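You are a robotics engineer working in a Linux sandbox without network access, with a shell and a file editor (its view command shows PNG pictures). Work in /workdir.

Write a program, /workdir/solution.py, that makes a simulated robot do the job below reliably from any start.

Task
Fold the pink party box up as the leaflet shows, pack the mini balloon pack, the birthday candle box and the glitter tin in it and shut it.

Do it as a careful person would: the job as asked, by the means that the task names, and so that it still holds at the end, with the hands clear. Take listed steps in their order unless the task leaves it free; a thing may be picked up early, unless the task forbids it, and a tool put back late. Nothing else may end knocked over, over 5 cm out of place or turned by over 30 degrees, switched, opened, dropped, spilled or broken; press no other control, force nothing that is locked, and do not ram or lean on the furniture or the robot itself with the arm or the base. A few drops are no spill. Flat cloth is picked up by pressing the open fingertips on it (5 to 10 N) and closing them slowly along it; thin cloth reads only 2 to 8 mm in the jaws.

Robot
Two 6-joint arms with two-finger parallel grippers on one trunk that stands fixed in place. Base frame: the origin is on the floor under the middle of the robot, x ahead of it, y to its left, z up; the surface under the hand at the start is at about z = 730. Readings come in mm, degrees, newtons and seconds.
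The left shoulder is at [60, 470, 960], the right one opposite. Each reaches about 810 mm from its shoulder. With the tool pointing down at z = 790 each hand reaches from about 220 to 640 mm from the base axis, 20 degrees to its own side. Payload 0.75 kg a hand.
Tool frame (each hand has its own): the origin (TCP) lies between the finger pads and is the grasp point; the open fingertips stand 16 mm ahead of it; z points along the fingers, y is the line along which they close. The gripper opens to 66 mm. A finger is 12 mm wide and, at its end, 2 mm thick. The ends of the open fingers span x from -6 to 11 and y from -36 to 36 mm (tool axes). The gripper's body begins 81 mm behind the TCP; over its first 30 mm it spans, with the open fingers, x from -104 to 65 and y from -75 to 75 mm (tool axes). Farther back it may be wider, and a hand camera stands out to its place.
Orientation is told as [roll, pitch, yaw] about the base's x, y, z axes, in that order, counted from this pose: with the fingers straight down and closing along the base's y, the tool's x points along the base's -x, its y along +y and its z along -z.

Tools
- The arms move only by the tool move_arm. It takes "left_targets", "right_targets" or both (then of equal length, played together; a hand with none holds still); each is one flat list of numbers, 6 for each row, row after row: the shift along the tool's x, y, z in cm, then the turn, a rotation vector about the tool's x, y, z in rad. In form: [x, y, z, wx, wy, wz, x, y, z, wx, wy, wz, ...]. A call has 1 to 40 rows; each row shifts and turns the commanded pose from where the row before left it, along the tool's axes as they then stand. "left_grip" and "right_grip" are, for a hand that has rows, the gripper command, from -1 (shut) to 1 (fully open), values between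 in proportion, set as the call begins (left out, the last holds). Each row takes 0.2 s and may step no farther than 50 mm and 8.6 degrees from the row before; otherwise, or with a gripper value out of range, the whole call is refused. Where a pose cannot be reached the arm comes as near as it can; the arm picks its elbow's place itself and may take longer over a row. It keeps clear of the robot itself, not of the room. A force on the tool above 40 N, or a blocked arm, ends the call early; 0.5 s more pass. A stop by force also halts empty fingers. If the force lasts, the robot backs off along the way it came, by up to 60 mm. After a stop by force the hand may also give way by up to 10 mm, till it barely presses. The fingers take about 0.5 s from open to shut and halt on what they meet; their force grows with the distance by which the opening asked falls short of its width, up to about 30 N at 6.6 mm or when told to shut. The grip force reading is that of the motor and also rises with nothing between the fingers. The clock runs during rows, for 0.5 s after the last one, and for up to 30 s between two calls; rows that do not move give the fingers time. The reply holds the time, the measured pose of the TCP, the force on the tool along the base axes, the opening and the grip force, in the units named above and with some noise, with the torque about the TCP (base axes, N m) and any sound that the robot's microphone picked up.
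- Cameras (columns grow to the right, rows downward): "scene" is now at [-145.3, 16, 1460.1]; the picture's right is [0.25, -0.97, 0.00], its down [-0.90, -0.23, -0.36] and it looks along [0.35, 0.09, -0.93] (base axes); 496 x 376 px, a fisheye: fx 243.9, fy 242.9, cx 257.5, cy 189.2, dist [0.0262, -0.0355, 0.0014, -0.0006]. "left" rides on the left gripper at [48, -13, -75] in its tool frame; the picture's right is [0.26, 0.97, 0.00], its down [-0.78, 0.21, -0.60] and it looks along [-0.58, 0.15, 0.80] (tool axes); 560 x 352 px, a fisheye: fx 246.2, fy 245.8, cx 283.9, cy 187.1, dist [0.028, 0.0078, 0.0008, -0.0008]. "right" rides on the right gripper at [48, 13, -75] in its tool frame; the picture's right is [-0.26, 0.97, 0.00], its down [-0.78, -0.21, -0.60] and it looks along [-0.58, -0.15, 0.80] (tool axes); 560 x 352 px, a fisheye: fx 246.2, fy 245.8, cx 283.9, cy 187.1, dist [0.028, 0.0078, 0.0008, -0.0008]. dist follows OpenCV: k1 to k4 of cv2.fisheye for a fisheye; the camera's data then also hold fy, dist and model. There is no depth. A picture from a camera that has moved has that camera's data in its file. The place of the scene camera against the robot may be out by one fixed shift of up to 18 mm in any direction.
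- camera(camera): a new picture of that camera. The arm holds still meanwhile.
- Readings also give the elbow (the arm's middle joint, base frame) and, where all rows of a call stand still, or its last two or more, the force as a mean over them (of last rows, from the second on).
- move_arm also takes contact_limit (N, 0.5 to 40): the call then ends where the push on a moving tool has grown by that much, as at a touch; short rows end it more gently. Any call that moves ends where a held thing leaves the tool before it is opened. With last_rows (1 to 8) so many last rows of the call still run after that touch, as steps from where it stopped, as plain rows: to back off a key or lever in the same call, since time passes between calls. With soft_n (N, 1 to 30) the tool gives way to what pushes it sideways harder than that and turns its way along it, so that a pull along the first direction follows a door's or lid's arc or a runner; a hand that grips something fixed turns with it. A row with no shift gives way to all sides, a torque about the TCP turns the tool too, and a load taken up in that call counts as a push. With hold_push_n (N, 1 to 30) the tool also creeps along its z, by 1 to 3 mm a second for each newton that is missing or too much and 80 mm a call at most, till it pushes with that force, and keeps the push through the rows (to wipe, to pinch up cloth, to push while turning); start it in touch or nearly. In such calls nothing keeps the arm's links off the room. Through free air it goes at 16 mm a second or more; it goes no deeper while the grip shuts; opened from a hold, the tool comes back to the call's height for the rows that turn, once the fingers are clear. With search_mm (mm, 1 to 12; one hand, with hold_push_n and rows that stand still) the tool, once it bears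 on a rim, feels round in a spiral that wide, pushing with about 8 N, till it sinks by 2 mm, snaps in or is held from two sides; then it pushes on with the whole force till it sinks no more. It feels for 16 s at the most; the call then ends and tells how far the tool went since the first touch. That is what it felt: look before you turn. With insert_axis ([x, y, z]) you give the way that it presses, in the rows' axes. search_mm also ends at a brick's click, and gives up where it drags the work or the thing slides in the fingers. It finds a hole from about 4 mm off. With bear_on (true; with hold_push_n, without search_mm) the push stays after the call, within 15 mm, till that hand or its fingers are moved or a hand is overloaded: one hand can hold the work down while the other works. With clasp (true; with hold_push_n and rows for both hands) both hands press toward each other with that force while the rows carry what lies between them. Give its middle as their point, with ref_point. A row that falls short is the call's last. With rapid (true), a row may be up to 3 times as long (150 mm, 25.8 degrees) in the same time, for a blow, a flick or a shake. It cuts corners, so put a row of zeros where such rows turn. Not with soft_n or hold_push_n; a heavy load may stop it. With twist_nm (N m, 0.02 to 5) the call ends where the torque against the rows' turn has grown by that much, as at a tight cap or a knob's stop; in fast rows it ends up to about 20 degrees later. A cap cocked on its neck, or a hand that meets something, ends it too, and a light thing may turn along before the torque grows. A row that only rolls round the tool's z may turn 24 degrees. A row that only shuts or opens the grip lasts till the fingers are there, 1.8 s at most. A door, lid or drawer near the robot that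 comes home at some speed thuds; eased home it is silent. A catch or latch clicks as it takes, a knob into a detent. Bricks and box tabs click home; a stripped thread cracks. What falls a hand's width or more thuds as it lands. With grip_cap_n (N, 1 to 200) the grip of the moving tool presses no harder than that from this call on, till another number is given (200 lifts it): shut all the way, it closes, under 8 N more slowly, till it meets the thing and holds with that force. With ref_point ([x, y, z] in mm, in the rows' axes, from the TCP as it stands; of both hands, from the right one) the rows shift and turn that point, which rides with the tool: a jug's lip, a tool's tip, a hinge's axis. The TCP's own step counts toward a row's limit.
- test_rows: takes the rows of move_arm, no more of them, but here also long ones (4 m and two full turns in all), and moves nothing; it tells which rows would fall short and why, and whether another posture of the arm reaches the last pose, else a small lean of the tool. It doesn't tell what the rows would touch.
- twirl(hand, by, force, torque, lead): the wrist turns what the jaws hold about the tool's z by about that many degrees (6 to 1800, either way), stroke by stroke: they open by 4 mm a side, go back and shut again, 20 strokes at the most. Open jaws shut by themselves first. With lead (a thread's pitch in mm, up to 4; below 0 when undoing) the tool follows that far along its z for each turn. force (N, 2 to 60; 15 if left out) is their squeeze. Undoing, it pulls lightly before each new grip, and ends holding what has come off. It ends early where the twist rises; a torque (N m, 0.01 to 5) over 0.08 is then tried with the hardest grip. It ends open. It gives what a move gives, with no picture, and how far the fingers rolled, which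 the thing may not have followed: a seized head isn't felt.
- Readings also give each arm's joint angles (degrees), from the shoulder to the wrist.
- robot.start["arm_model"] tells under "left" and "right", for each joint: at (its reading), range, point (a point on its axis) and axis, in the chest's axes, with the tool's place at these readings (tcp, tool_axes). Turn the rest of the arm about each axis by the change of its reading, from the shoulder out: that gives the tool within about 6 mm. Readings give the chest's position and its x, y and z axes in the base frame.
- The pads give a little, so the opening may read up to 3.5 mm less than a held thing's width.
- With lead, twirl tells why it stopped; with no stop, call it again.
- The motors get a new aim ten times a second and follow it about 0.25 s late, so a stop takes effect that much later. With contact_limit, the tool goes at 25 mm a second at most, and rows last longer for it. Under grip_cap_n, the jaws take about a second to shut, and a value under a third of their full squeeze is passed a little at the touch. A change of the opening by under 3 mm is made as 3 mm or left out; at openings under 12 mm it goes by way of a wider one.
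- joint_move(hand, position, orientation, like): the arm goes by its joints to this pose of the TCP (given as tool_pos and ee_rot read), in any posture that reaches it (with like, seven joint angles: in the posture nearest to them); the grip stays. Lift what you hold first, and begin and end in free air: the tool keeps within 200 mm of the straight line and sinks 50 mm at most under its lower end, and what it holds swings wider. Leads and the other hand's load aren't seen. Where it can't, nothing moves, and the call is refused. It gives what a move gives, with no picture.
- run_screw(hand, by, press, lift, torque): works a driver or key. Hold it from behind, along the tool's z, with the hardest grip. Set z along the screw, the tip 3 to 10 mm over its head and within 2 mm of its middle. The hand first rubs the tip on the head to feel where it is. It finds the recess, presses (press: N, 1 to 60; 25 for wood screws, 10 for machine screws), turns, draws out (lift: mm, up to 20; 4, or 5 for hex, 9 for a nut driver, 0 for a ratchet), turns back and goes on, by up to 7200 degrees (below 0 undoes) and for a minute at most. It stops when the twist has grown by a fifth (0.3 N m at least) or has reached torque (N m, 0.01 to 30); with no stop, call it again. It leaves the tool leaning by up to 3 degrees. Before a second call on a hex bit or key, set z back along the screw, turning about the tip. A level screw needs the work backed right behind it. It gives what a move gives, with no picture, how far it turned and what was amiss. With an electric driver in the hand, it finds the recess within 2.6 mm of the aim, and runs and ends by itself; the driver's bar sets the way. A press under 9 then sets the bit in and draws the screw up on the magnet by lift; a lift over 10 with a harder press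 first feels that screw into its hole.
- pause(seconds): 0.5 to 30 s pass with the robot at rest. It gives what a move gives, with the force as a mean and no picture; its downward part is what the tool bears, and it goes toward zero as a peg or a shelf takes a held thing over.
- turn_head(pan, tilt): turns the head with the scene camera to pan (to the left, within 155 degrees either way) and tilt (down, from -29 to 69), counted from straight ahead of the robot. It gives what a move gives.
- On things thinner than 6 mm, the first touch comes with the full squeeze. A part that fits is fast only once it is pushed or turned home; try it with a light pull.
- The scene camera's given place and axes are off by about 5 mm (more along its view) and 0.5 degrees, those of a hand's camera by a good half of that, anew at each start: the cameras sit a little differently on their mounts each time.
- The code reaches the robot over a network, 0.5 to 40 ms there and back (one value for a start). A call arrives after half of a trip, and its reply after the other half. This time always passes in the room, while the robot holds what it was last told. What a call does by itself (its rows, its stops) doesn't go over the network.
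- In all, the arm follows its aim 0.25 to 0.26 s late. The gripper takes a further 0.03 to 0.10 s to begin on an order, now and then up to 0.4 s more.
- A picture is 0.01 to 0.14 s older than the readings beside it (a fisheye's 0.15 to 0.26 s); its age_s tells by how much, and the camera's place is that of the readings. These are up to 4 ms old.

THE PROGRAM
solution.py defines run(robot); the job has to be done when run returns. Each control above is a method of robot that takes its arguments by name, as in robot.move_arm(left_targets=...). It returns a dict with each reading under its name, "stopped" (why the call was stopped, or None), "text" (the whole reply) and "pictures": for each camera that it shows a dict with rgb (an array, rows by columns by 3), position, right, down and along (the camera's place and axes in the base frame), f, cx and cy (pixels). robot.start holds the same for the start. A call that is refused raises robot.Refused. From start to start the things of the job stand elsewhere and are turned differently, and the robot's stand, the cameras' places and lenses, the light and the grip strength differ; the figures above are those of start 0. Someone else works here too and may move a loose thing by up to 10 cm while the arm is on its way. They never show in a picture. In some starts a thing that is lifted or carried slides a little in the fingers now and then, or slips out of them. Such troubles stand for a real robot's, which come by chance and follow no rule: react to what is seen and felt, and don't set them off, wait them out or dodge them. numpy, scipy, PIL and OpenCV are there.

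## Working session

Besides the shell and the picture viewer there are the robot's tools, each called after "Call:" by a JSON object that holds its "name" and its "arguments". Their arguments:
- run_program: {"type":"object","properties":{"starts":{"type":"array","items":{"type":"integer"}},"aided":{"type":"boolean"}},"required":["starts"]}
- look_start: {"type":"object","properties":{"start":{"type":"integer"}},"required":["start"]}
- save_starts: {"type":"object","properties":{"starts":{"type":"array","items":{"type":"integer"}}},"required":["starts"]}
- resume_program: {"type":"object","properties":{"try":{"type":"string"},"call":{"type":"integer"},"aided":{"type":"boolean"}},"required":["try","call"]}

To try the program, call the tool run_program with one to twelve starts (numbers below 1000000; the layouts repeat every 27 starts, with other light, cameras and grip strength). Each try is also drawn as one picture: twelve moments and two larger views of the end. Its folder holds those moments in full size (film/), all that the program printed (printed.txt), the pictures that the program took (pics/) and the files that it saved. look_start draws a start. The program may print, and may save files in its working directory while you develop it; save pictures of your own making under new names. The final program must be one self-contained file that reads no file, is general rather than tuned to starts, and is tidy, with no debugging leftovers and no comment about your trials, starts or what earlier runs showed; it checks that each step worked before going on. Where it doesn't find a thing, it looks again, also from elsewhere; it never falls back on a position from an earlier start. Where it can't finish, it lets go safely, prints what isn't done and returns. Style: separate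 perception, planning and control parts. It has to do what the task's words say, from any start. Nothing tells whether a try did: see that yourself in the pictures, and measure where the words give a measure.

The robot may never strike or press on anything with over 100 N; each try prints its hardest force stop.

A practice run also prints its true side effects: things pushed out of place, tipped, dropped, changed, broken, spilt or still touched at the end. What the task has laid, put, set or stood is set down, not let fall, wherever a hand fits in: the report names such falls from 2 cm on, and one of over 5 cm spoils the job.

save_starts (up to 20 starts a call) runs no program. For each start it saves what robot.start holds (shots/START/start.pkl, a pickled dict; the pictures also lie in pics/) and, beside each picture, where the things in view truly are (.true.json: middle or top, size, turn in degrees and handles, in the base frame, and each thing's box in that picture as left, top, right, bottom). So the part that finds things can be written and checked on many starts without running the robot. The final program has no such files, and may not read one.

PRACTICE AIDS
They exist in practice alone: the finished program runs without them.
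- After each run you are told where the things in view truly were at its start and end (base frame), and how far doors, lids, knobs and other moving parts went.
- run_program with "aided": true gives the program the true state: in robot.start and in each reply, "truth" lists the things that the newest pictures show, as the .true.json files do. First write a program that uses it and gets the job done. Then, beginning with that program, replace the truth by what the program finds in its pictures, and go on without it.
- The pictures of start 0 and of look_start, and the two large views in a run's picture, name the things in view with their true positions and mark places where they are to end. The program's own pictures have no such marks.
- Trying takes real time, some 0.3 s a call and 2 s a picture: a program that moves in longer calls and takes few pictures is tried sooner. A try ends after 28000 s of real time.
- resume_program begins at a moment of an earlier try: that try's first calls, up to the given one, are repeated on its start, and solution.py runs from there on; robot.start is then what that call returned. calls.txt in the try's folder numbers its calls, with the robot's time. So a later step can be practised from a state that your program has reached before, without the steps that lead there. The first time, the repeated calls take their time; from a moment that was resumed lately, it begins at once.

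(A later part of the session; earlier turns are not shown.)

Call:
{"name": "run_program", "arguments": {"starts": [82,93,94,97,101,102,104,107], "aided": true}}

```text
start 82: the program ran to its end; ended at 606 s after 373 calls; force stops 0; side effects: none; picture: runs/088_start82/film.png
truly, at the start (base frame, mm): pink party box middle [309.0, 226.0, 731.0], turned -98.0 degrees; mini balloon pack middle [439.0, -95.0, 747.0], turned -37.0 degrees; pink party box inside top [313.0, 226.0, 733.0], turned -98.0 degrees; birthday candle box middle [329.0, -225.0, 747.0], turned -44.0 degrees; glitter tin middle [384.0, -160.0, 747.0], turned -41.0 degrees; goods board middle [384.0, -160.0, 734.0], turned -41.0 degrees; pink party box back wall middle [388.0, 215.0, 731.0], turned to -0.0 degrees (shut 90.0, open 0.0); pink party box right back ear middle [372.0, 114.0, 731.0], turned to 0.0 degrees (shut 90.0, open 0.0); pink party box lid middle [464.0, 205.0, 731.0], turned to -0.0 degrees (shut 90.0, open 0.0); pink party box left back ear middle [400.0, 317.0, 731.0], turned to 0.0 degrees (shut 90.0, open 0.0); pink party box right outer wall middle [294.0, 116.0, 731.0], turned to -0.0 degrees (shut 90.0, open 0.0); pink party box front wall middle [232.0, 237.0, 731.0], turned to 0.0 degrees (shut 90.0, open 0.0); pink party box left outer wall middle [325.0, 336.0, 731.0], turned to -0.0 degrees (shut 90.0, open 0.0); pink party box right lid wing middle [452.0, 114.0, 731.0], turned to 0.0 degrees (shut 90.0, open 0.0); pink party box right wall top middle [290.0, 86.0, 731.0], turned to -0.0 degrees (shut 90.0, open 0.0); pink party box left lid wing middle [478.0, 296.0, 731.0], turned to 0.0 degrees (shut 90.0, open 0.0)
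truly, at the end (base frame, mm): pink party box middle [335.0, 117.0, 731.0], turned -46.0 degrees; mini balloon pack middle [439.0, -95.0, 747.0], turned -37.0 degrees; pink party box inside top [338.0, 120.0, 733.0], turned -46.0 degrees; birthday candle box middle [329.0, -225.0, 747.0], turned -44.0 degrees; glitter tin middle [384.0, -160.0, 747.0], turned -41.0 degrees; pink party box left lid wing middle [308.0, 220.0, 837.0], turned to 0.8 degrees (shut 90.0, open 0.0); pink party box tuck flap middle [373.0, 155.0, 910.0], turned to 0.1 degrees (shut 90.0, open 0.0); goods board middle [384.0, -160.0, 734.0], turned -41.0 degrees; pink party box right lid wing middle [437.0, 88.0, 837.0], turned to 0.1 degrees (shut 90.0, open 0.0); pink party box right wall top middle [391.0, 60.0, 787.0], turned to 84.1 degrees (shut 90.0, open 0.0); pink party box lid middle [373.0, 154.0, 836.0], turned to -0.2 degrees (shut 90.0, open 0.0); pink party box right front ear middle [370.0, 39.0, 758.0], turned to 89.4 degrees (shut 90.0, open 0.0); pink party box right outer wall middle [393.0, 57.0, 759.0], turned to 89.5 degrees (shut 90.0, open 0.0); pink party box right inner wall middle [388.0, 62.0, 761.0], turned to 95.1 degrees (shut 90.0, open 0.0); pink party box left wall top middle [279.0, 175.0, 787.0], turned to 84.8 degrees (shut 90.0, open 0.0); pink party box left back ear middle [300.0, 195.0, 758.0], turned to 89.4 degrees (shut 90.0, open 0.0)
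truly, parts that move: pink party box back wall turns from 90 (shut) to 0 (open) degrees: -0 at the start, -1.2 to 136 on the way, 89.3 at the end; pink party box right back ear turns from 90 (shut) to 0 (open) degrees: 0 at the start, -1.4 to 139.6 on the way, 89.4 at the end; pink party box lid turns from 90 (shut) to 0 (open) degrees: -0 at the start, -1 to 3.3 on the way, -0.2 at the end; pink party box left back ear turns from 90 (shut) to 0 (open) degrees: 0 at the start, -2.2 to 141.2 on the way, 89.4 at the end; pink party box right outer wall turns from 90 (shut) to 0 (open) degrees: -0 at the start, -8 to 90.5 on the way, 89.5 at the end; pink party box front wall turns from 90 (shut) to 0 (open) degrees: 0 at the start, 0 to 138.4 on the way, 89.4 at the end; pink party box left outer wall turns from 90 (shut) to 0 (open) degrees: -0 at the start, -0.1 to 90.5 on the way, 89.5 at the end; pink party box right lid wing turns from 90 (shut) to 0 (open) degrees: 0 at the start, -1 to 0.2 on the way, 0.1 at the end
Trouble in packing the balloon pack: the right arm does not reach [ 439. -100.  764.]
Trouble in packing the balloon pack: the right arm does not reach [ 439. -101.  764.]
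Trouble in packing the balloon pack: the right arm does not reach [ 439. -101.  764.]
Trouble in packing the balloon pack: the right arm does not reach [ 439. -101.  764.]
Not done: packing the balloon pack, packing the candle box, packing the glitter tin, folding the lid's flaps, shutting the lid.

start 93: the program ran to its end; ended at 795 s after 497 calls; force stops 0; side effects: none; picture: runs/088_start93/film.png
truly, at the start (base frame, mm): pink party box middle [328.0, 201.0, 731.0], turned -101.0 degrees; mini balloon pack middle [354.0, -262.0, 747.0], turned -164.0 degrees; pink party box inside top [332.0, 200.0, 733.0], turned -101.0 degrees; birthday candle box middle [317.0, -96.0, 747.0], turned -171.0 degrees; glitter tin middle [335.0, -179.0, 747.0], turned -168.0 degrees; goods board middle [335.0, -179.0, 734.0], turned -168.0 degrees; pink party box right outer wall middle [306.0, 92.0, 731.0], turned to -0.0 degrees (shut 90.0, open 0.0); pink party box right inner wall middle [294.0, 32.0, 731.0], turned to -0.0 degrees (shut 90.0, open 0.0); pink party box right back ear middle [384.0, 85.0, 731.0], turned to 0.0 degrees (shut 90.0, open 0.0); pink party box right wall top middle [300.0, 62.0, 731.0], turned to -0.0 degrees (shut 90.0, open 0.0); pink party box back wall middle [405.0, 185.0, 731.0], turned to -0.0 degrees (shut 90.0, open 0.0); pink party box right front ear middle [232.0, 116.0, 731.0], turned to -0.0 degrees (shut 90.0, open 0.0); pink party box front wall middle [251.0, 216.0, 731.0], turned to 0.0 degrees (shut 90.0, open 0.0); pink party box right lid wing middle [464.0, 79.0, 731.0], turned to 0.0 degrees (shut 90.0, open 0.0); link plug middle [618.0, -14.0, 738.0], turned 166.0 degrees; pink party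 box lid middle [481.0, 170.0, 731.0], turned to -0.0 degrees (shut 90.0, open 0.0)
truly, at the end (base frame, mm): pink party box inside top [329.0, 108.0, 733.0], turned -90.0 degrees; goods board middle [335.0, -179.0, 734.0], turned -168.0 degrees; pink party box right wall top middle [324.0, 28.0, 787.0], turned to 82.0 degrees (shut 90.0, open 0.0); pink party box right outer wall middle [324.0, 24.0, 759.0], turned to 89.5 degrees (shut 90.0, open 0.0); pink party box right inner wall middle [324.0, 32.0, 761.0], turned to 97.2 degrees (shut 90.0, open 0.0); pink party box right lid wing middle [325.0, 38.0, 765.0], turned to 96.6 degrees (shut 90.0, open 0.0); pink party box right front ear middle [295.0, 28.0, 758.0], turned to 89.4 degrees (shut 90.0, open 0.0); pink party box left wall top middle [325.0, 188.0, 787.0], turned to 82.3 degrees (shut 90.0, open 0.0); pink party box left outer wall middle [325.0, 191.0, 759.0], turned to 89.5 degrees (shut 90.0, open 0.0); pink party box left inner wall middle [325.0, 184.0, 761.0], turned to 96.8 degrees (shut 90.0, open 0.0); pink party box left front ear middle [296.0, 188.0, 758.0], turned to 89.4 degrees (shut 90.0, open 0.0); pink party box lid middle [325.0, 108.0, 784.0], turned to 91.2 degrees (shut 90.0, open 0.0); pink party box back wall middle [376.0, 108.0, 759.0], turned to 91.3 degrees (shut 90.0, open 0.0); pink party box tuck flap middle [276.0, 108.0, 758.0], turned to 88.3 degrees (shut 90.0, open 0.0); pink party box front wall middle [273.0, 108.0, 759.0], turned to 89.2 degrees (shut 90.0, open 0.0); link lead middle [640.0, -147.0, 733.0]
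truly, parts that move: pink party box right outer wall turns from 90 (shut) to 0 (open) degrees: -0 at the start, -6.2 to 90.4 on the way, 89.5 at the end; pink party box right inner wall turns from 90 (shut) to 0 (open) degrees: -0 at the start, -3.2 to 110.3 on the way, 97.2 at the end; pink party box right back ear turns from 90 (shut) to 0 (open) degrees: 0 at the start, -1 to 137.4 on the way, 89.4 at the end; pink party box right wall top turns from 90 (shut) to 0 (open) degrees: -0 at the start, -4.5 to 99.5 on the way, 82 at the end; pink party box back wall turns from 90 (shut) to 0 (open) degrees: -0 at the start, -0.2 to 135.3 on the way, 91.3 at the end; pink party box right front ear turns from 90 (shut) to 0 (open) degrees: -0 at the start, -5.2 to 132.7 on the way, 89.4 at the end; pink party box front wall turns from 90 (shut) to 0 (open) degrees: 0 at the start, 0 to 138.5 on the way, 89.2 at the end; pink party box right lid wing turns from 90 (shut) to 0 (open) degrees: 0 at the start, -1.6 to 162.8 on the way, 96.6 at the end
The box is folded, packed and shut.

start 94: the program ran to its end; ended at 900 s after 560 calls; force stops 1, the hardest at 43 N; side effects: none; picture: runs/088_start94/film.png
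truly, at the start (base frame, mm): pink party box middle [399.0, 285.0, 731.0], turned -83.0 degrees; mini balloon pack middle [311.0, -128.0, 747.0], turned 111.0 degrees; pink party box inside top [403.0, 285.0, 733.0], turned -83.0 degrees; birthday candle box middle [474.0, -79.0, 747.0], turned 104.0 degrees; glitter tin middle [392.0, -103.0, 747.0], turned 107.0 degrees; goods board middle [392.0, -103.0, 734.0], turned 107.0 degrees; pink party box back wall middle [478.0, 294.0, 731.0], turned to -0.0 degrees (shut 90.0, open 0.0); pink party box front wall middle [321.0, 276.0, 731.0], turned to 0.0 degrees (shut 90.0, open 0.0); pink party box right outer wall middle [412.0, 175.0, 731.0], turned to -0.0 degrees (shut 90.0, open 0.0); pink party box right back ear middle [488.0, 192.0, 731.0], turned to 0.0 degrees (shut 90.0, open 0.0); pink party box right front ear middle [334.0, 174.0, 731.0], turned to -0.0 degrees (shut 90.0, open 0.0); pink party box left outer wall middle [386.0, 395.0, 731.0], turned to -0.0 degrees (shut 90.0, open 0.0); pink party box right wall top middle [416.0, 144.0, 731.0], turned to -0.0 degrees (shut 90.0, open 0.0); pink party box left back ear middle [464.0, 396.0, 731.0], turned to 0.0 degrees (shut 90.0, open 0.0); pink party box left front ear middle [310.0, 377.0, 731.0], turned to -0.0 degrees (shut 90.0, open 0.0); pink party box left wall top middle [383.0, 426.0, 731.0], turned to -0.0 degrees (shut 90.0, open 0.0)
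truly, at the end (base frame, mm): pink party box inside top [330.0, 106.0, 733.0], turned -89.0 degrees; goods board middle [392.0, -103.0, 734.0], turned 107.0 degrees; pink party box right wall top middle [328.0, 26.0, 787.0], turned to 84.0 degrees (shut 90.0, open 0.0); pink party box right outer wall middle [328.0, 23.0, 759.0], turned to 89.5 degrees (shut 90.0, open 0.0); pink party box right inner wall middle [328.0, 30.0, 761.0], turned to 95.3 degrees (shut 90.0, open 0.0); pink party box right lid wing middle [328.0, 35.0, 764.0], turned to 93.8 degrees (shut 90.0, open 0.0); pink party box left wall top middle [324.0, 186.0, 787.0], turned to 81.7 degrees (shut 90.0, open 0.0); pink party box right front ear middle [298.0, 25.0, 758.0], turned to 89.4 degrees (shut 90.0, open 0.0); pink party box left outer wall middle [324.0, 190.0, 759.0], turned to 89.5 degrees (shut 90.0, open 0.0); pink party box left inner wall middle [325.0, 182.0, 761.0], turned to 97.4 degrees (shut 90.0, open 0.0); pink party box left front ear middle [295.0, 186.0, 758.0], turned to 89.4 degrees (shut 90.0, open 0.0); pink party box lid middle [327.0, 106.0, 784.0], turned to 91.4 degrees (shut 90.0, open 0.0); pink party box back wall middle [377.0, 107.0, 759.0], turned to 91.2 degrees (shut 90.0, open 0.0); pink party box front wall middle [274.0, 105.0, 759.0], turned to 89.2 degrees (shut 90.0, open 0.0); pink party box tuck flap middle [277.0, 105.0, 758.0], turned to 88.1 degrees (shut 90.0, open 0.0); bubble tub middle [618.0, -417.0, 1172.0], turned -89.0 degrees
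truly, parts that move: pink party box back wall turns from 90 (shut) to 0 (open) degrees: -0 at the start, -0.2 to 135.4 on the way, 91.2 at the end; pink party box front wall turns from 90 (shut) to 0 (open) degrees: 0 at the start, 0 to 137.4 on the way, 89.2 at the end; pink party box right outer wall turns from 90 (shut) to 0 (open) degrees: -0 at the start, -5.9 to 90.5 on the way, 89.5 at the end; pink party box right back ear turns from 90 (shut) to 0 (open) degrees: 0 at the start, -1 to 140.2 on the way, 89.4 at the end; pink party box right front ear turns from 90 (shut) to 0 (open) degrees: -0 at the start, -3.6 to 135.2 on the way, 89.4 at the end; pink party box left outer wall turns from 90 (shut) to 0 (open) degrees: -0 at the start, -0.2 to 90.5 on the way, 89.5 at the end; pink party box right wall top turns from 90 (shut) to 0 (open) degrees: -0 at the start, -3 to 99.5 on the way, 84 at the end; pink party box left back ear turns from 90 (shut) to 0 (open) degrees: 0 at the start, -3 to 139.2 on the way, 89.4 at the end
Trouble in rolling the left wall: stopped in row 15 (left hand): the force on the tool passed its limit at 43 N (the readings are from after the stop)
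The box is folded, packed and shut.

start 97: the program ran to its end; ended at 771 s after 470 calls; force stops 0; side effects: none; picture: runs/088_start97/film.png
truly, at the start (base frame, mm): pink party box middle [321.0, 210.0, 731.0], turned -90.0 degrees; mini balloon pack middle [383.0, -71.0, 747.0], turned 13.0 degrees; pink party box inside top [325.0, 210.0, 733.0], turned -90.0 degrees; birthday candle box middle [411.0, -238.0, 747.0], turned 6.0 degrees; glitter tin middle [397.0, -155.0, 747.0], turned 9.0 degrees; pink party box back wall middle [400.0, 210.0, 731.0], turned to -0.0 degrees (shut 90.0, open 0.0); pink party box left back ear middle [398.0, 313.0, 731.0], turned to 0.0 degrees (shut 90.0, open 0.0); pink party box lid middle [477.0, 211.0, 731.0], turned to -0.0 degrees (shut 90.0, open 0.0); pink party box left lid wing middle [477.0, 303.0, 731.0], turned to 0.0 degrees (shut 90.0, open 0.0); goods board middle [397.0, -155.0, 734.0], turned 9.0 degrees; pink party box left outer wall middle [320.0, 321.0, 731.0], turned to -0.0 degrees (shut 90.0, open 0.0); pink party box right back ear middle [399.0, 108.0, 731.0], turned to 0.0 degrees (shut 90.0, open 0.0); pink party box right lid wing middle [479.0, 119.0, 731.0], turned to 0.0 degrees (shut 90.0, open 0.0); pink party box left wall top middle [320.0, 352.0, 731.0], turned to -0.0 degrees (shut 90.0, open 0.0); pink party box tuck flap middle [551.0, 212.0, 731.0], turned to -0.0 degrees (shut 90.0, open 0.0); pink party box left inner wall middle [319.0, 382.0, 731.0], turned to -0.0 degrees (shut 90.0, open 0.0)
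truly, at the end (base frame, mm): pink party box middle [333.0, 175.0, 731.0], turned -81.0 degrees; mini balloon pack middle [383.0, -71.0, 747.0], turned 13.0 degrees; pink party box inside top [337.0, 176.0, 733.0], turned -81.0 degrees; birthday candle box middle [411.0, -238.0, 747.0], turned 6.0 degrees; glitter tin middle [397.0, -155.0, 747.0], turned 9.0 degrees; pink party box left lid wing middle [371.0, 275.0, 837.0], turned to -1.3 degrees (shut 90.0, open 0.0); pink party box tuck flap middle [386.0, 184.0, 910.0], turned to 0.1 degrees (shut 90.0, open 0.0); pink party box left wall top middle [320.0, 255.0, 787.0], turned to 84.2 degrees (shut 90.0, open 0.0); goods board middle [397.0, -155.0, 734.0], turned 9.0 degrees; pink party box lid middle [385.0, 184.0, 836.0], turned to -0.5 degrees (shut 90.0, open 0.0); pink party box left outer wall middle [320.0, 258.0, 759.0], turned to 89.5 degrees (shut 90.0, open 0.0); pink party box left back ear middle [349.0, 259.0, 758.0], turned to 89.4 degrees (shut 90.0, open 0.0); pink party box left inner wall middle [321.0, 251.0, 761.0], turned to 95.0 degrees (shut 90.0, open 0.0); pink party box right inner wall middle [359.0, 15.0, 756.0], turned to 0.6 degrees (shut 90.0, open 0.0); pink party box right lid wing middle [399.0, 93.0, 837.0], turned to 1.3 degrees (shut 90.0, open 0.0); pink party box left front ear middle [291.0, 250.0, 758.0], turned to 89.4 degrees (shut 90.0, open 0.0)
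truly, parts that move: pink party box back wall turns from 90 (shut) to 0 (open) degrees: -0 at the start, -0.2 to 135.1 on the way, 89.7 at the end; pink party box left back ear turns from 90 (shut) to 0 (open) degrees: 0 at the start, -1.9 to 140.2 on the way, 89.4 at the end; pink party box lid turns from 90 (shut) to 0 (open) degrees: -0 at the start, -5.6 to 0.6 on the way, -0.5 at the end; pink party box left lid wing turns from 90 (shut) to 0 (open) degrees: 0 at the start, -1.5 to 0.3 on the way, -1.3 at the end; pink party box left outer wall turns from 90 (shut) to 0 (open) degrees: -0 at the start, -0.1 to 90.5 on the way, 89.5 at the end; pink party box right back ear turns from 90 (shut) to 0 (open) degrees: 0 at the start, -0.9 to 139.1 on the way, 80.4 at the end; pink party box right lid wing turns from 90 (shut) to 0 (open) degrees: 0 at the start, -9.1 to 5.8 on the way, 1.3 at the end; pink party box left wall top turns from 90 (shut) to 0 (open) degrees: -0 at the start, -0 to 96.4 on the way, 84.2 at the end
Trouble in rolling the left wall: the left tab does not lock
Trouble in rolling the left wall: the left tab does not lock
Trouble in rolling the left wall: the left tab does not lock
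Trouble in rolling the left wall: the left tab does not lock
Not done: rolling the left wall, rolling the right wall, packing the balloon pack, packing the candle box, packing the glitter tin, folding the lid's flaps, shutting the lid.

start 101: the program ran to its end; ended at 818 s after 500 calls; force stops 0; side effects: none; picture: runs/088_start101/film.png
truly, at the start (base frame, mm): pink party box middle [380.0, 270.0, 731.0], turned -89.0 degrees; mini balloon pack middle [297.0, -88.0, 747.0], turned 92.0 degrees; pink party box inside top [384.0, 271.0, 733.0], turned -89.0 degrees; birthday candle box middle [467.0, -94.0, 747.0], turned 85.0 degrees; glitter tin middle [382.0, -91.0, 747.0], turned 88.0 degrees; pink party box front wall middle [302.0, 269.0, 731.0], turned to 0.0 degrees (shut 90.0, open 0.0); pink party box left outer wall middle [378.0, 381.0, 731.0], turned to -0.0 degrees (shut 90.0, open 0.0); pink party box left front ear middle [301.0, 371.0, 731.0], turned to -0.0 degrees (shut 90.0, open 0.0); goods board middle [382.0, -91.0, 734.0], turned 88.0 degrees; pink party box left wall top middle [378.0, 412.0, 731.0], turned to -0.0 degrees (shut 90.0, open 0.0); pink party box back wall middle [460.0, 272.0, 731.0], turned to -0.0 degrees (shut 90.0, open 0.0); pink party box left back ear middle [456.0, 374.0, 731.0], turned to 0.0 degrees (shut 90.0, open 0.0); pink party box left inner wall middle [377.0, 442.0, 731.0], turned to -0.0 degrees (shut 90.0, open 0.0); pink party box right front ear middle [305.0, 167.0, 731.0], turned to -0.0 degrees (shut 90.0, open 0.0); pink party box right outer wall middle [382.0, 159.0, 731.0], turned to -0.0 degrees (shut 90.0, open 0.0); pink party box right back ear middle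 [460.0, 170.0, 731.0], turned to 0.0 degrees (shut 90.0, open 0.0)
truly, at the end (base frame, mm): pink party box inside top [329.0, 103.0, 733.0], turned -90.0 degrees; pink party box right wall top middle [324.0, 23.0, 787.0], turned to 83.0 degrees (shut 90.0, open 0.0); goods board middle [382.0, -91.0, 734.0], turned 88.0 degrees; pink party box right outer wall middle [324.0, 20.0, 759.0], turned to 89.5 degrees (shut 90.0, open 0.0); pink party box right lid wing middle [325.0, 31.0, 764.0], turned to 90.2 degrees (shut 90.0, open 0.0); pink party box right inner wall middle [324.0, 27.0, 761.0], turned to 96.2 degrees (shut 90.0, open 0.0); pink party box right front ear middle [295.0, 23.0, 758.0], turned to 89.4 degrees (shut 90.0, open 0.0); pink party box left wall top middle [325.0, 183.0, 787.0], turned to 84.6 degrees (shut 90.0, open 0.0); pink party box left outer wall middle [326.0, 187.0, 759.0], turned to 89.5 degrees (shut 90.0, open 0.0); pink party box left inner wall middle [325.0, 180.0, 760.0], turned to 94.6 degrees (shut 90.0, open 0.0); pink party box left front ear middle [296.0, 183.0, 758.0], turned to 89.4 degrees (shut 90.0, open 0.0); pink party box lid middle [325.0, 103.0, 784.0], turned to 91.3 degrees (shut 90.0, open 0.0); pink party box back wall middle [376.0, 103.0, 759.0], turned to 91.3 degrees (shut 90.0, open 0.0); pink party box tuck flap middle [276.0, 103.0, 758.0], turned to 88.3 degrees (shut 90.0, open 0.0); pink party box front wall middle [273.0, 103.0, 759.0], turned to 89.1 degrees (shut 90.0, open 0.0); bubble tub middle [618.0, -417.0, 1172.0], turned -89.0 degrees
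truly, parts that move: pink party box front wall turns from 90 (shut) to 0 (open) degrees: 0 at the start, 0 to 138.4 on the way, 89.1 at the end; pink party box left outer wall turns from 90 (shut) to 0 (open) degrees: -0 at the start, -0.2 to 90.5 on the way, 89.5 at the end; pink party box left front ear turns from 90 (shut) to 0 (open) degrees: -0 at the start, -5.1 to 140.4 on the way, 89.4 at the end; pink party box left wall top turns from 90 (shut) to 0 (open) degrees: -0 at the start, -0.1 to 100.6 on the way, 84.6 at the end; pink party box back wall turns from 90 (shut) to 0 (open) degrees: -0 at the start, -0.2 to 135.8 on the way, 91.3 at the end; pink party box left back ear turns from 90 (shut) to 0 (open) degrees: 0 at the start, -1.8 to 143.7 on the way, 89.4 at the end; pink party box left inner wall turns from 90 (shut) to 0 (open) degrees: -0 at the start, -2.9 to 108.4 on the way, 94.6 at the end; pink party box right front ear turns from 90 (shut) to 0 (open) degrees: -0 at the start, -5.1 to 133.4 on the way, 89.4 at the end
The box is folded, packed and shut.

start 102: the program ran to its end; ended at 817 s after 505 calls; force stops 0; side effects: none; picture: runs/088_start102/film.png
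truly, at the start (base frame, mm): pink party box middle [297.0, 240.0, 731.0], turned -78.0 degrees; mini balloon pack middle [410.0, -115.0, 747.0], turned -81.0 degrees; pink party box inside top [301.0, 241.0, 733.0], turned -78.0 degrees; birthday candle box middle [241.0, -131.0, 747.0], turned -88.0 degrees; glitter tin middle [326.0, -123.0, 747.0], turned -85.0 degrees; goods board middle [326.0, -123.0, 734.0], turned -85.0 degrees; pink party box back wall middle [374.0, 256.0, 731.0], turned to -0.0 degrees (shut 90.0, open 0.0); pink party box right back ear middle [394.0, 156.0, 731.0], turned to 0.0 degrees (shut 90.0, open 0.0); pink party box right outer wall middle [320.0, 131.0, 731.0], turned to -0.0 degrees (shut 90.0, open 0.0); pink party box lid middle [450.0, 273.0, 731.0], turned to -0.0 degrees (shut 90.0, open 0.0); pink party box right wall top middle [327.0, 101.0, 731.0], turned to -0.0 degrees (shut 90.0, open 0.0); pink party box right lid wing middle [470.0, 183.0, 731.0], turned to 0.0 degrees (shut 90.0, open 0.0); pink party box front wall middle [220.0, 223.0, 731.0], turned to 0.0 degrees (shut 90.0, open 0.0); pink party box left back ear middle [351.0, 356.0, 731.0], turned to 0.0 degrees (shut 90.0, open 0.0); pink party box right front ear middle [243.0, 123.0, 731.0], turned to -0.0 degrees (shut 90.0, open 0.0); pink party box right inner wall middle [333.0, 72.0, 731.0], turned to -0.0 degrees (shut 90.0, open 0.0)
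truly, at the end (base frame, mm): pink party box inside top [325.0, 108.0, 733.0], turned -89.0 degrees; goods board middle [326.0, -123.0, 734.0], turned -85.0 degrees; pink party box right wall top middle [322.0, 28.0, 787.0], turned to 88.2 degrees (shut 90.0, open 0.0); pink party box right outer wall middle [322.0, 24.0, 759.0], turned to 89.5 degrees (shut 90.0, open 0.0); pink party box right inner wall middle [322.0, 32.0, 760.0], turned to 91.1 degrees (shut 90.0, open 0.0); pink party box right lid wing middle [323.0, 38.0, 764.0], turned to 96.0 degrees (shut 90.0, open 0.0); pink party box right front ear middle [293.0, 27.0, 758.0], turned to 89.4 degrees (shut 90.0, open 0.0); pink party box left wall top middle [321.0, 188.0, 787.0], turned to 80.4 degrees (shut 90.0, open 0.0); pink party box left outer wall middle [320.0, 191.0, 759.0], turned to 89.6 degrees (shut 90.0, open 0.0); pink party box left inner wall middle [321.0, 184.0, 761.0], turned to 98.8 degrees (shut 90.0, open 0.0); pink party box lid middle [322.0, 108.0, 784.0], turned to 91.3 degrees (shut 90.0, open 0.0); pink party box left front ear middle [291.0, 188.0, 758.0], turned to 89.4 degrees (shut 90.0, open 0.0); pink party box back wall middle [372.0, 109.0, 759.0], turned to 91.3 degrees (shut 90.0, open 0.0); pink party box tuck flap middle [273.0, 107.0, 758.0], turned to 88.2 degrees (shut 90.0, open 0.0); pink party box front wall middle [270.0, 107.0, 759.0], turned to 89.1 degrees (shut 90.0, open 0.0); link lead middle [640.0, -147.0, 733.0]
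truly, parts that move: pink party box back wall turns from 90 (shut) to 0 (open) degrees: -0 at the start, -0.2 to 135.2 on the way, 91.3 at the end; pink party box right back ear turns from 90 (shut) to 0 (open) degrees: 0 at the start, -0.9 to 139.4 on the way, 89.4 at the end; pink party box right outer wall turns from 90 (shut) to 0 (open) degrees: -0 at the start, -5.9 to 90.5 on the way, 89.5 at the end; pink party box lid turns from 90 (shut) to 0 (open) degrees: -0 at the start, -6.2 to 91.3 on the way, 91.3 at the end; pink party box right wall top turns from 90 (shut) to 0 (open) degrees: -0 at the start, -2.2 to 99.4 on the way, 88.2 at the end; pink party box right lid wing turns from 90 (shut) to 0 (open) degrees: 0 at the start, -11.1 to 161.6 on the way, 96 at the end; pink party box front wall turns from 90 (shut) to 0 (open) degrees: 0 at the start, 0 to 138.1 on the way, 89.1 at the end; pink party box left back ear turns from 90 (shut) to 0 (open) degrees: 0 at the start, -2.7 to 141.8 on the way, 89.4 at the end
The box is folded, packed and shut.

start 104: the program ran to its end; ended at 835 s after 518 calls; force stops 0; side effects: none; picture: runs/088_start104/film.png
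truly, at the start (base frame, mm): pink party box middle [388.0, 224.0, 731.0], turned -97.0 degrees; mini balloon pack middle [413.0, -243.0, 747.0], turned 177.0 degrees; pink party box inside top [392.0, 224.0, 733.0], turned -97.0 degrees; birthday candle box middle [432.0, -75.0, 747.0], turned 170.0 degrees; glitter tin middle [423.0, -159.0, 747.0], turned 173.0 degrees; pink party box right outer wall middle [375.0, 114.0, 731.0], turned to -0.0 degrees (shut 90.0, open 0.0); pink party box right wall top middle [372.0, 84.0, 731.0], turned to -0.0 degrees (shut 90.0, open 0.0); pink party box right back ear middle [454.0, 114.0, 731.0], turned to 0.0 degrees (shut 90.0, open 0.0); pink party box right front ear middle [299.0, 132.0, 731.0], turned to -0.0 degrees (shut 90.0, open 0.0); pink party box back wall middle [467.0, 215.0, 731.0], turned to -0.0 degrees (shut 90.0, open 0.0); pink party box right inner wall middle [368.0, 54.0, 731.0], turned to -0.0 degrees (shut 90.0, open 0.0); pink party box front wall middle [310.0, 234.0, 731.0], turned to 0.0 degrees (shut 90.0, open 0.0); goods board middle [423.0, -159.0, 734.0], turned 173.0 degrees; pink party box right lid wing middle [534.0, 115.0, 731.0], turned to 0.0 degrees (shut 90.0, open 0.0); pink party box lid middle [544.0, 206.0, 731.0], turned to -0.0 degrees (shut 90.0, open 0.0); pink party box left outer wall middle [401.0, 335.0, 731.0], turned to -0.0 degrees (shut 90.0, open 0.0)
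truly, at the end (base frame, mm): pink party box inside top [322.0, 106.0, 733.0], turned -89.0 degrees; pink party box right wall top middle [319.0, 25.0, 787.0], turned to 85.4 degrees (shut 90.0, open 0.0); goods board middle [425.0, -158.0, 734.0], turned 174.0 degrees; pink party box right outer wall middle [319.0, 22.0, 759.0], turned to 89.5 degrees (shut 90.0, open 0.0); pink party box right inner wall middle [319.0, 29.0, 760.0], turned to 93.8 degrees (shut 90.0, open 0.0); pink party box right lid wing middle [319.0, 35.0, 764.0], turned to 95.4 degrees (shut 90.0, open 0.0); pink party box right front ear middle [289.0, 25.0, 758.0], turned to 89.4 degrees (shut 90.0, open 0.0); pink party box left wall top middle [316.0, 186.0, 787.0], turned to 85.3 degrees (shut 90.0, open 0.0); pink party box left outer wall middle [316.0, 189.0, 759.0], turned to 89.5 degrees (shut 90.0, open 0.0); pink party box left inner wall middle [316.0, 182.0, 760.0], turned to 94.0 degrees (shut 90.0, open 0.0); pink party box left front ear middle [287.0, 185.0, 758.0], turned to 89.4 degrees (shut 90.0, open 0.0); pink party box lid middle [318.0, 106.0, 784.0], turned to 91.3 degrees (shut 90.0, open 0.0); pink party box back wall middle [368.0, 106.0, 759.0], turned to 91.3 degrees (shut 90.0, open 0.0); pink party box tuck flap middle [269.0, 105.0, 758.0], turned to 88.3 degrees (shut 90.0, open 0.0); pink party box front wall middle [266.0, 105.0, 759.0], turned to 89.1 degrees (shut 90.0, open 0.0)
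truly, parts that move: pink party box right outer wall turns from 90 (shut) to 0 (open) degrees: -0 at the start, -5.6 to 90.4 on the way, 89.5 at the end; pink party box right wall top turns from 90 (shut) to 0 (open) degrees: -0 at the start, -4 to 99.5 on the way, 85.4 at the end; pink party box right back ear turns from 90 (shut) to 0 (open) degrees: 0 at the start, -0.3 to 137.7 on the way, 89.6 at the end; pink party box right front ear turns from 90 (shut) to 0 (open) degrees: -0 at the start, -3.7 to 134.2 on the way, 89.4 at the end; pink party box back wall turns from 90 (shut) to 0 (open) degrees: -0 at the start, -0.1 to 134.5 on the way, 91.3 at the end; pink party box right inner wall turns from 90 (shut) to 0 (open) degrees: -0 at the start, -2.9 to 114.8 on the way, 93.8 at the end; pink party box front wall turns from 90 (shut) to 0 (open) degrees: 0 at the start, 0 to 137.5 on the way, 89.1 at the end; pink party box right lid wing turns from 90 (shut) to 0 (open) degrees: 0 at the start, -3 to 160.8 on the way, 95.4 at the end
Trouble in packing the balloon pack: the balloon pack is not in the hand
The box is folded, packed and shut.

start 107: the program ran to its end; ended at 819 s after 486 calls; force stops 0; side effects: none; picture: runs/088_start107/film.png
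truly, at the start (base frame, mm): pink party box middle [366.0, 224.0, 731.0], turned -82.0 degrees; mini balloon pack middle [538.0, -92.0, 747.0], turned -75.0 degrees; pink party box inside top [370.0, 225.0, 733.0], turned -82.0 degrees; birthday candle box middle [371.0, -126.0, 747.0], turned -82.0 degrees; glitter tin middle [455.0, -109.0, 747.0], turned -79.0 degrees; goods board middle [455.0, -109.0, 734.0], turned -79.0 degrees; pink party box left back ear middle [428.0, 337.0, 731.0], turned to 0.0 degrees (shut 90.0, open 0.0); pink party box back wall middle [444.0, 236.0, 731.0], turned to -0.0 degrees (shut 90.0, open 0.0); pink party box left outer wall middle [350.0, 334.0, 731.0], turned to -0.0 degrees (shut 90.0, open 0.0); pink party box left wall top middle [345.0, 365.0, 731.0], turned to -0.0 degrees (shut 90.0, open 0.0); pink party box left lid wing middle [508.0, 338.0, 731.0], turned to 0.0 degrees (shut 90.0, open 0.0); pink party box lid middle [521.0, 247.0, 731.0], turned to -0.0 degrees (shut 90.0, open 0.0); pink party box left inner wall middle [341.0, 394.0, 731.0], turned to -0.0 degrees (shut 90.0, open 0.0); pink party box left front ear middle [274.0, 314.0, 731.0], turned to -0.0 degrees (shut 90.0, open 0.0); pink party box front wall middle [288.0, 213.0, 731.0], turned to 0.0 degrees (shut 90.0, open 0.0); pink party box right back ear middle [457.0, 134.0, 731.0], turned to 0.0 degrees (shut 90.0, open 0.0)
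truly, at the end (base frame, mm): pink party box inside top [322.0, 108.0, 733.0], turned -89.0 degrees; pink party box right wall top middle [319.0, 28.0, 787.0], turned to 88.4 degrees (shut 90.0, open 0.0); goods board middle [455.0, -109.0, 734.0], turned -79.0 degrees; pink party box right outer wall middle [319.0, 24.0, 759.0], turned to 89.5 degrees (shut 90.0, open 0.0); pink party box right lid wing middle [319.0, 38.0, 767.0], turned to 96.3 degrees (shut 90.0, open 0.0); pink party box right inner wall middle [319.0, 32.0, 760.0], turned to 90.9 degrees (shut 90.0, open 0.0); pink party box right front ear middle [290.0, 27.0, 758.0], turned to 89.4 degrees (shut 90.0, open 0.0); pink party box left wall top middle [316.0, 188.0, 787.0], turned to 84.4 degrees (shut 90.0, open 0.0); pink party box left outer wall middle [316.0, 191.0, 759.0], turned to 89.5 degrees (shut 90.0, open 0.0); pink party box lid middle [318.0, 108.0, 787.0], turned to 88.5 degrees (shut 90.0, open 0.0); pink party box left inner wall middle [317.0, 184.0, 760.0], turned to 94.8 degrees (shut 90.0, open 0.0); pink party box back wall middle [369.0, 109.0, 759.0], turned to 91.3 degrees (shut 90.0, open 0.0); pink party box tuck flap middle [269.0, 107.0, 763.0], turned to 91.0 degrees (shut 90.0, open 0.0); pink party box front wall middle [266.0, 107.0, 759.0], turned to 89.1 degrees (shut 90.0, open 0.0)
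truly, parts that move: pink party box left back ear turns from 90 (shut) to 0 (open) degrees: 0 at the start, -1.1 to 141.7 on the way, 89.4 at the end; pink party box back wall turns from 90 (shut) to 0 (open) degrees: -0 at the start, -0.5 to 135.2 on the way, 91.3 at the end; pink party box left outer wall turns from 90 (shut) to 0 (open) degrees: -0 at the start, -0.1 to 90.5 on the way, 89.5 at the end; pink party box left wall top turns from 90 (shut) to 0 (open) degrees: -0 at the start, -0 to 99.3 on the way, 84.4 at the end; pink party box left lid wing turns from 90 (shut) to 0 (open) degrees: 0 at the start, -1.9 to 160.7 on the way, 95.5 at the end; pink party box lid turns from 90 (shut) to 0 (open) degrees: -0 at the start, -1.3 to 88.6 on the way, 88.5 at the end; pink party box left inner wall turns from 90 (shut) to 0 (open) degrees: -0 at the start, -2.5 to 110.2 on the way, 94.8 at the end; pink party box left front ear turns from 90 (shut) to 0 (open) degrees: -0 at the start, -4.5 to 139.3 on the way, 89.4 at the end
The box is folded, packed and shut.
```

```bash
cd /workdir && sed -n "/== roll_side\[1/,/CLEAR/p" runs/088_start97/trace.txt | cut -c1-200 | head -42; echo; grep -n "HEARD\|SURVEY" runs/088_start97/trace.txt | cut -c1-200; echo; sed -n "/== raise_side\[1/,/HEARD/p" runs/088_start94/trace.txt | cut -c1-200 | head -70
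```

```text
250 409s == roll_side[1]
252 410s roll_side:350<close_left_side 
253 410s LOOK roll_side:350<close_left_side moved[1.1 -0.7 -0.0][-0.0 0.0 0.8] err[5.0 0.3 0.9][0.3 -1.7 0.8] rfe=86(99) rbe=84(97) rlwg=1(-9)
254 412s roll_side:353<close_left_side l [-11 198 67] e[-1 0 2] g65.8 F[2 -2 3] lid=-6
255 415s roll_side:354<close_left_side l [-9 72 44] e[0 1 1] g65.8 F[-4 7 4] lfe=90 lbe=90 low=90 lwt=94 liw=16
256 417s roll_side:359<close_left_side l [-8 65 34] e[1 2 1] g45.1 F[-6 8 5] liw=30
257 417s roll_side:359<close_left_side l [-8 68 27] e[1 1 2] g36.8 F[2 -1 5] lbe=94 liw=44
258 419s roll_side:359<close_left_side l [-7 71 21] e[2 1 2] g30.8 F[2 -3 5] liw=56 rbe=82 box[341 153 -0 -0]
259 420s roll_side:361<close_left_side l [-7 75 20] e[2 2 3] g22.0 F[-5 6 9] lwt=90 liw=71
260 423s roll_side:364<close_left_side l [-8 80 21] e[1 1 1] g10.1 F[7 -6 -3] lbe=90 lwt=70 liw=110 rlwg=-3
261 426s lock_tab:372<roll_side l [-8 82 19] e[0 1 2] g10.1 F[-6 8 6] 
262 428s lock_tab:375<roll_side l [-7 81 15] e[1 0 4] g9.4 F[2 -3 9] 
263 429s lock_tab:378<roll_side l [-8 80 14] e[-1 -0 -1] g9.8 F[6 -7 -4] 
264 431s lock_tab:372<roll_side l [-7 81 13] e[-0 1 2] g10.1 F[-6 8 5] lwt=72
265 433s lock_tab:375<roll_side l [-6 81 11] e[1 1 4] g9.4 F[3 -3 10] liw=107
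266 435s lock_tab:378<roll_side l [-7 80 10] e[-1 -0 0] g9.8 F[6 -7 -1] 
267 437s lock_tab:372<roll_side l [-6 82 10] e[0 1 3] g9.8 F[-5 8 5] row=2
268 439s lock_tab:375<roll_side l [-6 81 8] e[1 1 4] g9.4 F[2 -4 10] lwt=76
269 441s lock_tab:378<roll_side l [-6 80 7] e[-0 0 0] g9.8 F[7 -8 -2] 
270 443s lock_tab:372<roll_side l [-6 82 7] e[-0 1 2] g9.4 F[-7 8 4] liw=104
271 444s lock_tab:375<roll_side l [-6 81 7] e[1 1 4] g9.4 F[2 -3 9] 
272 446s lock_tab:378<roll_side l [-5 80 6] e[-1 0 0] g9.8 F[6 -7 -2] 
273 448s lock_tab:372<roll_side l [-5 81 6] e[-0 1 2] g9.4 F[-6 8 5]  box[339 154 1 2]
274 449s lock_tab:375<roll_side l [-5 81 6] e[0 1 3] g9.4 F[2 -3 9] rfe=97 box[340 154 1 -1]
275 450s lock_tab:378<roll_side l [-5 80 7] e[-0 0 1] g9.8 F[7 -8 -1] 
276 452s lock_tab:372<roll_side l [-6 82 7] e[0 1 3] g9.4 F[-5 9 4] lwt=78 box[340 154 1 2]
277 454s lock_tab:375<roll_side l [-6 82 7] e[1 1 4] g9.4 F[2 -3 8]  box[340 154 1 -1]
278 455s lock_tab:378<roll_side l [-6 80 7] e[-0 0 1] g9.8 F[7 -6 -1] 
278 455s CLEAR the left tab does not lock
313 511s == roll_side[1]
315 512s roll_side:350<close_left_side 
316 512s LOOK roll_side:350<close_left_side moved[0.9 1.4 -0.0][0.0 -0.0 1.9] err[5.6 -0.4 0.4][0.1 -0.0 0.2] lwt=22(78) rfe=86(94) rbe=81(88)
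317 514s roll_side:353<close_left_side l [-10 186 68] e[-1 -0 4] g66.1 F[1 -2 4] 
318 517s roll_side:354<close_left_side l [-10 69 45] e[-1 -1 3] g66.1 F[-5 7 2] 
319 518s roll_side:359<close_left_side l [-8 64 35] e[0 2 3] g45.1 F[-6 8 4] liw=101
320 519s roll_side:359<close_left_side l [-7 67 28] e[2 2 3] g38.1 F[0 -2 3] rfe=94
321 520s roll_side:359<close_left_side l [-7 71 22] e[2 2 3] g30.4 F[2 -1 3]  HEARD click
322 522s roll_side:361<close_left_side l [-7 81 19] e[1 9 2] g9.4 F[-3 8 6] 
323 524s lock_tab:372<roll_side l [-6 81 18] e[0 1 2] g10.1 F[-6 9 3] 
324 525s lock_tab:375<roll_side l [-6 81 16] e[1 1 6] g9.4 F[1 -3 7] 
325 526s lock_tab:378<roll_side l [-6 80 15] e[1 -0 2] g9.8 F[6 -7 -6] 
326 529s lock_tab:372<roll_side l [-6 81 15] e[0 1 3] g10.1 F[-7 11 5] lwt=81

238:294 487s SURVEY [343 156 2] true[337 155 1] low=89(90) lwt=20(78) liw=6(101)
263:321 520s roll_side:359<close_left_side l [-7 71 22] e[2 2 3] g30.4 F[2 -1 3]  HEARD click
297:356 588s SURVEY [340 162 5] true[335 162 4] low=88(90) lwt=24(82) liw=7(97)
356:418 688s SURVEY [338 169 8] true[333 168 8] low=89(90) lwt=15(83) liw=7(96)

243 392s == raise_side[1]
244 398s swing<approach:35<raise_side l [-21 193 74] e[-0 1 -1] g40.3 F[-2 1 -6] 
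247 399s LOOK approach:36<raise_side moved[0.2 -0.1 0.0][0.0 -0.0 0.1] err[-6.3 3.0 -0.1][-0.1 -0.1 0.1] rfe=85(80)
248 402s raise_side:313<close_left_side l [-22 157 41] e[-1 14 1] g42.8 F[-7 13 5] lwt=51
249 403s pinch:42<raise_side l [-21 144 49] e[3 -1 9] g2.1 F[-9 8 11] lwt=79 liw=9 box[358 150 -0 0]
250 406s raise_side:318<close_left_side l [-20 89 94] e[2 9 1] g2.5 F[-6 11 5] low=63 lwt=56 liw=-2
251 410s raise_side:320<close_left_side 
252 412s raise_side:321<close_left_side l [-21 134 81] e[2 4 0] g2.2 F[8 -3 -2] low=35 lwt=53
253 414s let_go<raise_side:322<close_left_side l [-23 135 123] e[-0 1 -2] g30.2 F[-1 -1 -6] lwt=43
255 415s raise_side:324<close_left_side 
256 415s LOOK raise_side:324<close_left_side moved[2.3 -2.8 0.0][-0.0 -0.0 -0.3] err[-5.8 2.7 -0.3][-0.1 -0.1 -0.0] low=35(34) lwt=39(43) rfe=85(80)
257 417s release<close_left_side:391 r [-5 -142 90] e[-0 1 1] g60.3 F[7 10 -4]  box[357 146 -0 0]
257 417s == draw_ears[-1]
258 419s swing<approach:35<draw_ears r [-3 -102 116] e[-1 1 -1] g46.3 F[7 10 -5] 
261 420s LOOK approach:36<draw_ears moved[-1.6 -3.0 0.0][0.0 -0.0 -0.3] err[-6.3 3.4 -0.0][-0.0 0.0 0.1] lwt=39(43) rfe=85(80)
262 421s draw_ears:338<close_left_side r [-5 -68 67] e[-1 0 0] g46.3 F[-5 -8 5] 
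263 422s press<draw_ears:339<close_left_side r [-11 -66 60] e[-1 1 -0] g46.3 F[-5 -7 6] 
264 423s press<draw_ears:339<close_left_side r [-5 -67 53] e[-0 1 1] g46.3 F[-6 -8 6] 
265 424s press<draw_ears:339<close_left_side r [-6 -66 52] e[-1 2 -1] g45.6 F[-4 -5 6] 
266 425s press<draw_ears:339<close_left_side r [-6 -66 52] e[-1 2 -0] g45.8 F[-5 -6 8] 
267 425s draw_ears:343<close_left_side r [-7 -61 52] e[-1 3 2] g45.5 F[-5 -8 11] bw=77 rfe=85 rbe=91
268 426s draw_ears:344<close_left_side r [-7 -62 49] e[-1 2 -1] g33.6 F[-5 -7 10] fw=84 bw=80
269 427s draw_ears:343<close_left_side r [-7 -59 49] e[-0 1 2] g33.2 F[-6 -11 14] rfe=90 rbe=94
270 428s draw_ears:344<close_left_side r [-7 -59 46] e[0 1 -1] g23.7 F[-5 -9 12] fw=88 bw=85
271 429s draw_ears:343<close_left_side r [-6 -57 46] e[2 1 3] g23.2 F[-6 -10 18] rfe=93
272 430s draw_ears:344<close_left_side r [-6 -58 43] e[3 0 0] g16.0 F[-5 -10 14] fw=93 bw=90
272 430s == roll_side[1]
274 431s roll_side:350<close_left_side 
275 431s LOOK roll_side:350<close_left_side moved[1.4 1.9 -0.0][0.0 -0.0 1.5] err[-5.5 3.2 0.7][0.3 0.0 0.0] rfe=85(92) rbe=84(94)
276 434s roll_side:353<close_left_side l [-19 212 65] e[1 2 -0] g65.9 F[1 -3 4]  box[358 149 1 -1]
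277 437s roll_side:354<close_left_side l [-18 84 60] e[4 8 18] g65.5 F[2 -2 2] lfe=89 lbe=89 low=88 lwt=78 liw=15 STOP stopped in row 15 (left hand): the force on the tool passed its limit at 43 N (t
277 437s CLEAR stopped in row 15 (left hand): the force on the tool passed its limit at 43 N (the readings are from after the stop)
278 438s back_out:595<clear_hands r [-8 -59 43] e[-0 1 -1] g17.4 F[7 10 -7] lwt=81 rfe=85 rbe=89
279 441s back_out:596<clear_hands r [-15 -93 73] e[-1 1 -2] g33.2 F[7 10 -6] rfe=71 rbe=79
280 442s back_out:595<clear_hands l [-23 84 61] e[-1 0 -2] g62.3 F[1 -1 -5] liw=10
281 443s back_out:596<clear_hands l [-43 99 145] e[-0 -0 -3] g65.9 F[1 3 -6] fw=82 lwt=45 liw=4 box[366 122 -1 -6]
282 444s park<clear_hands:588 
283 450s park<clear_hands:588 r [-49 -262 271] e[-0 1 0] g33.2 F[2 3 -4] bw=78 lfe=82 lbe=82 low=48 box[361 116 4 -0]
284 450s park<clear_hands:588 
285 457s park<clear_hands:588 l [-12 285 280] e[-1 -1 -0] g65.9 F[7 -4 3] 
286 458s find_box 
288 461s swing l [-90 50 240] e[-0 -1 0] g65.9 F[2 -1 3] 
289 462s survey 
291 465s swing l [-13 284 279] e[-1 -1 -2] g65.9 F[0 -1 -5] 
292 468s swing r [-78 -42 246] e[-1 0 0] g65.9 F[-4 -13 -2] 
293 469s survey 
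295 472s swing r [-51 -262 271] e[-2 1 1] g65.9 F[7 9 2] 
295 472s SURVEY [356 119 4] true[361 116 4] low=47(48) lwt=44(45) liw=6(4)
295 472s == close_left_side
296 478s swing<approach:35<close_left_side l [-20 154 131] e[-1 1 1] g65.9 F[1 -0 3] 
299 479s LOOK approach:36<close_left_side moved[-0.1 -0.1 0.0][-0.0 -0.0 -0.0] err[-5.3 2.9 0.4][-0.1 0.1 0.1] fw=93(82)
299 479s == draw_ears[-1]
300 484s swing<approach:35<draw_ears r [2 -108 111] e[1 -0 -1] g32.1 F[1 2 3] 
303 485s LOOK approach:36<draw_ears moved[-0.8 0.6 0.0][0.0 -0.0 0.1] err[-6.0 3.4 0.2][-0.0 0.0 0.2] rfe=85(71)
304 486s draw_ears:338<close_left_side r [-5 -71 65] e[-2 -2 -0] g39.1 F[-6 -7 5] 
305 488s press<draw_ears:339<close_left_side r [-9 -69 59] e[-1 -0 -0] g39.1 F[-7 -6 5] 
306 489s press<draw_ears:339<close_left_side r [-4 -69 53] e[0 1 1] g38.9 F[-8 -6 6] 
307 489s press<draw_ears:339<close_left_side r [-4 -69 52] e[1 1 1] g38.5 F[-2 -1 8] 
308 490s press<draw_ears:339<close_left_side r [-6 -70 51] e[1 1 -1] g38.5 F[-4 -4 6] bw=81 box[365 117 4 -0]
309 491s draw_ears:343<close_left_side r [-6 -65 51] e[2 1 2] g37.8 F[-6 -7 11] rfe=79 rbe=85
310 492s draw_ears:344<close_left_side r [-6 -66 48] e[2 0 -1] g28.7 F[-4 -6 9] 
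311 493s draw_ears:343<close_left_side r [-6 -61 48] e[4 -0 2] g28.1 F[-5 -7 13] rfe=85 rbe=90
312 494s draw_ears:344<close_left_side r [-6 -62 46] e[3 -1 -0] g20.9 F[-3 -6 11] fw=89 bw=86
313 494s draw_ears:343<close_left_side r [-6 -58 45] e[5 -1 3] g20.4 F[-6 -9 15] rfe=91 rbe=94
314 496s draw_ears:344<close_left_side r [-6 -59 43] e[5 -2 0] g14.6 F[-5 -7 13] fw=92 bw=90
314 496s == roll_side[1]
316 497s roll_side:350<close_left_side 
317 497s LOOK roll_side:350<close_left_side moved[4.7 1.1 -0.0][0.0 0.0 0.2] err[-5.0 3.4 0.9][0.3 -0.1 0.4] rfe=84(90) rbe=78(94)
318 498s roll_side:353<close_left_side l [-21 191 63] e[-1 0 0] g65.9 F[1 -1 4] low=44
319 502s roll_side:354<close_left_side l [-19 76 44] e[0 1 2] g65.9 F[-4 8 5] lfe=90 lbe=90 low=90 lwt=87 liw=26
```

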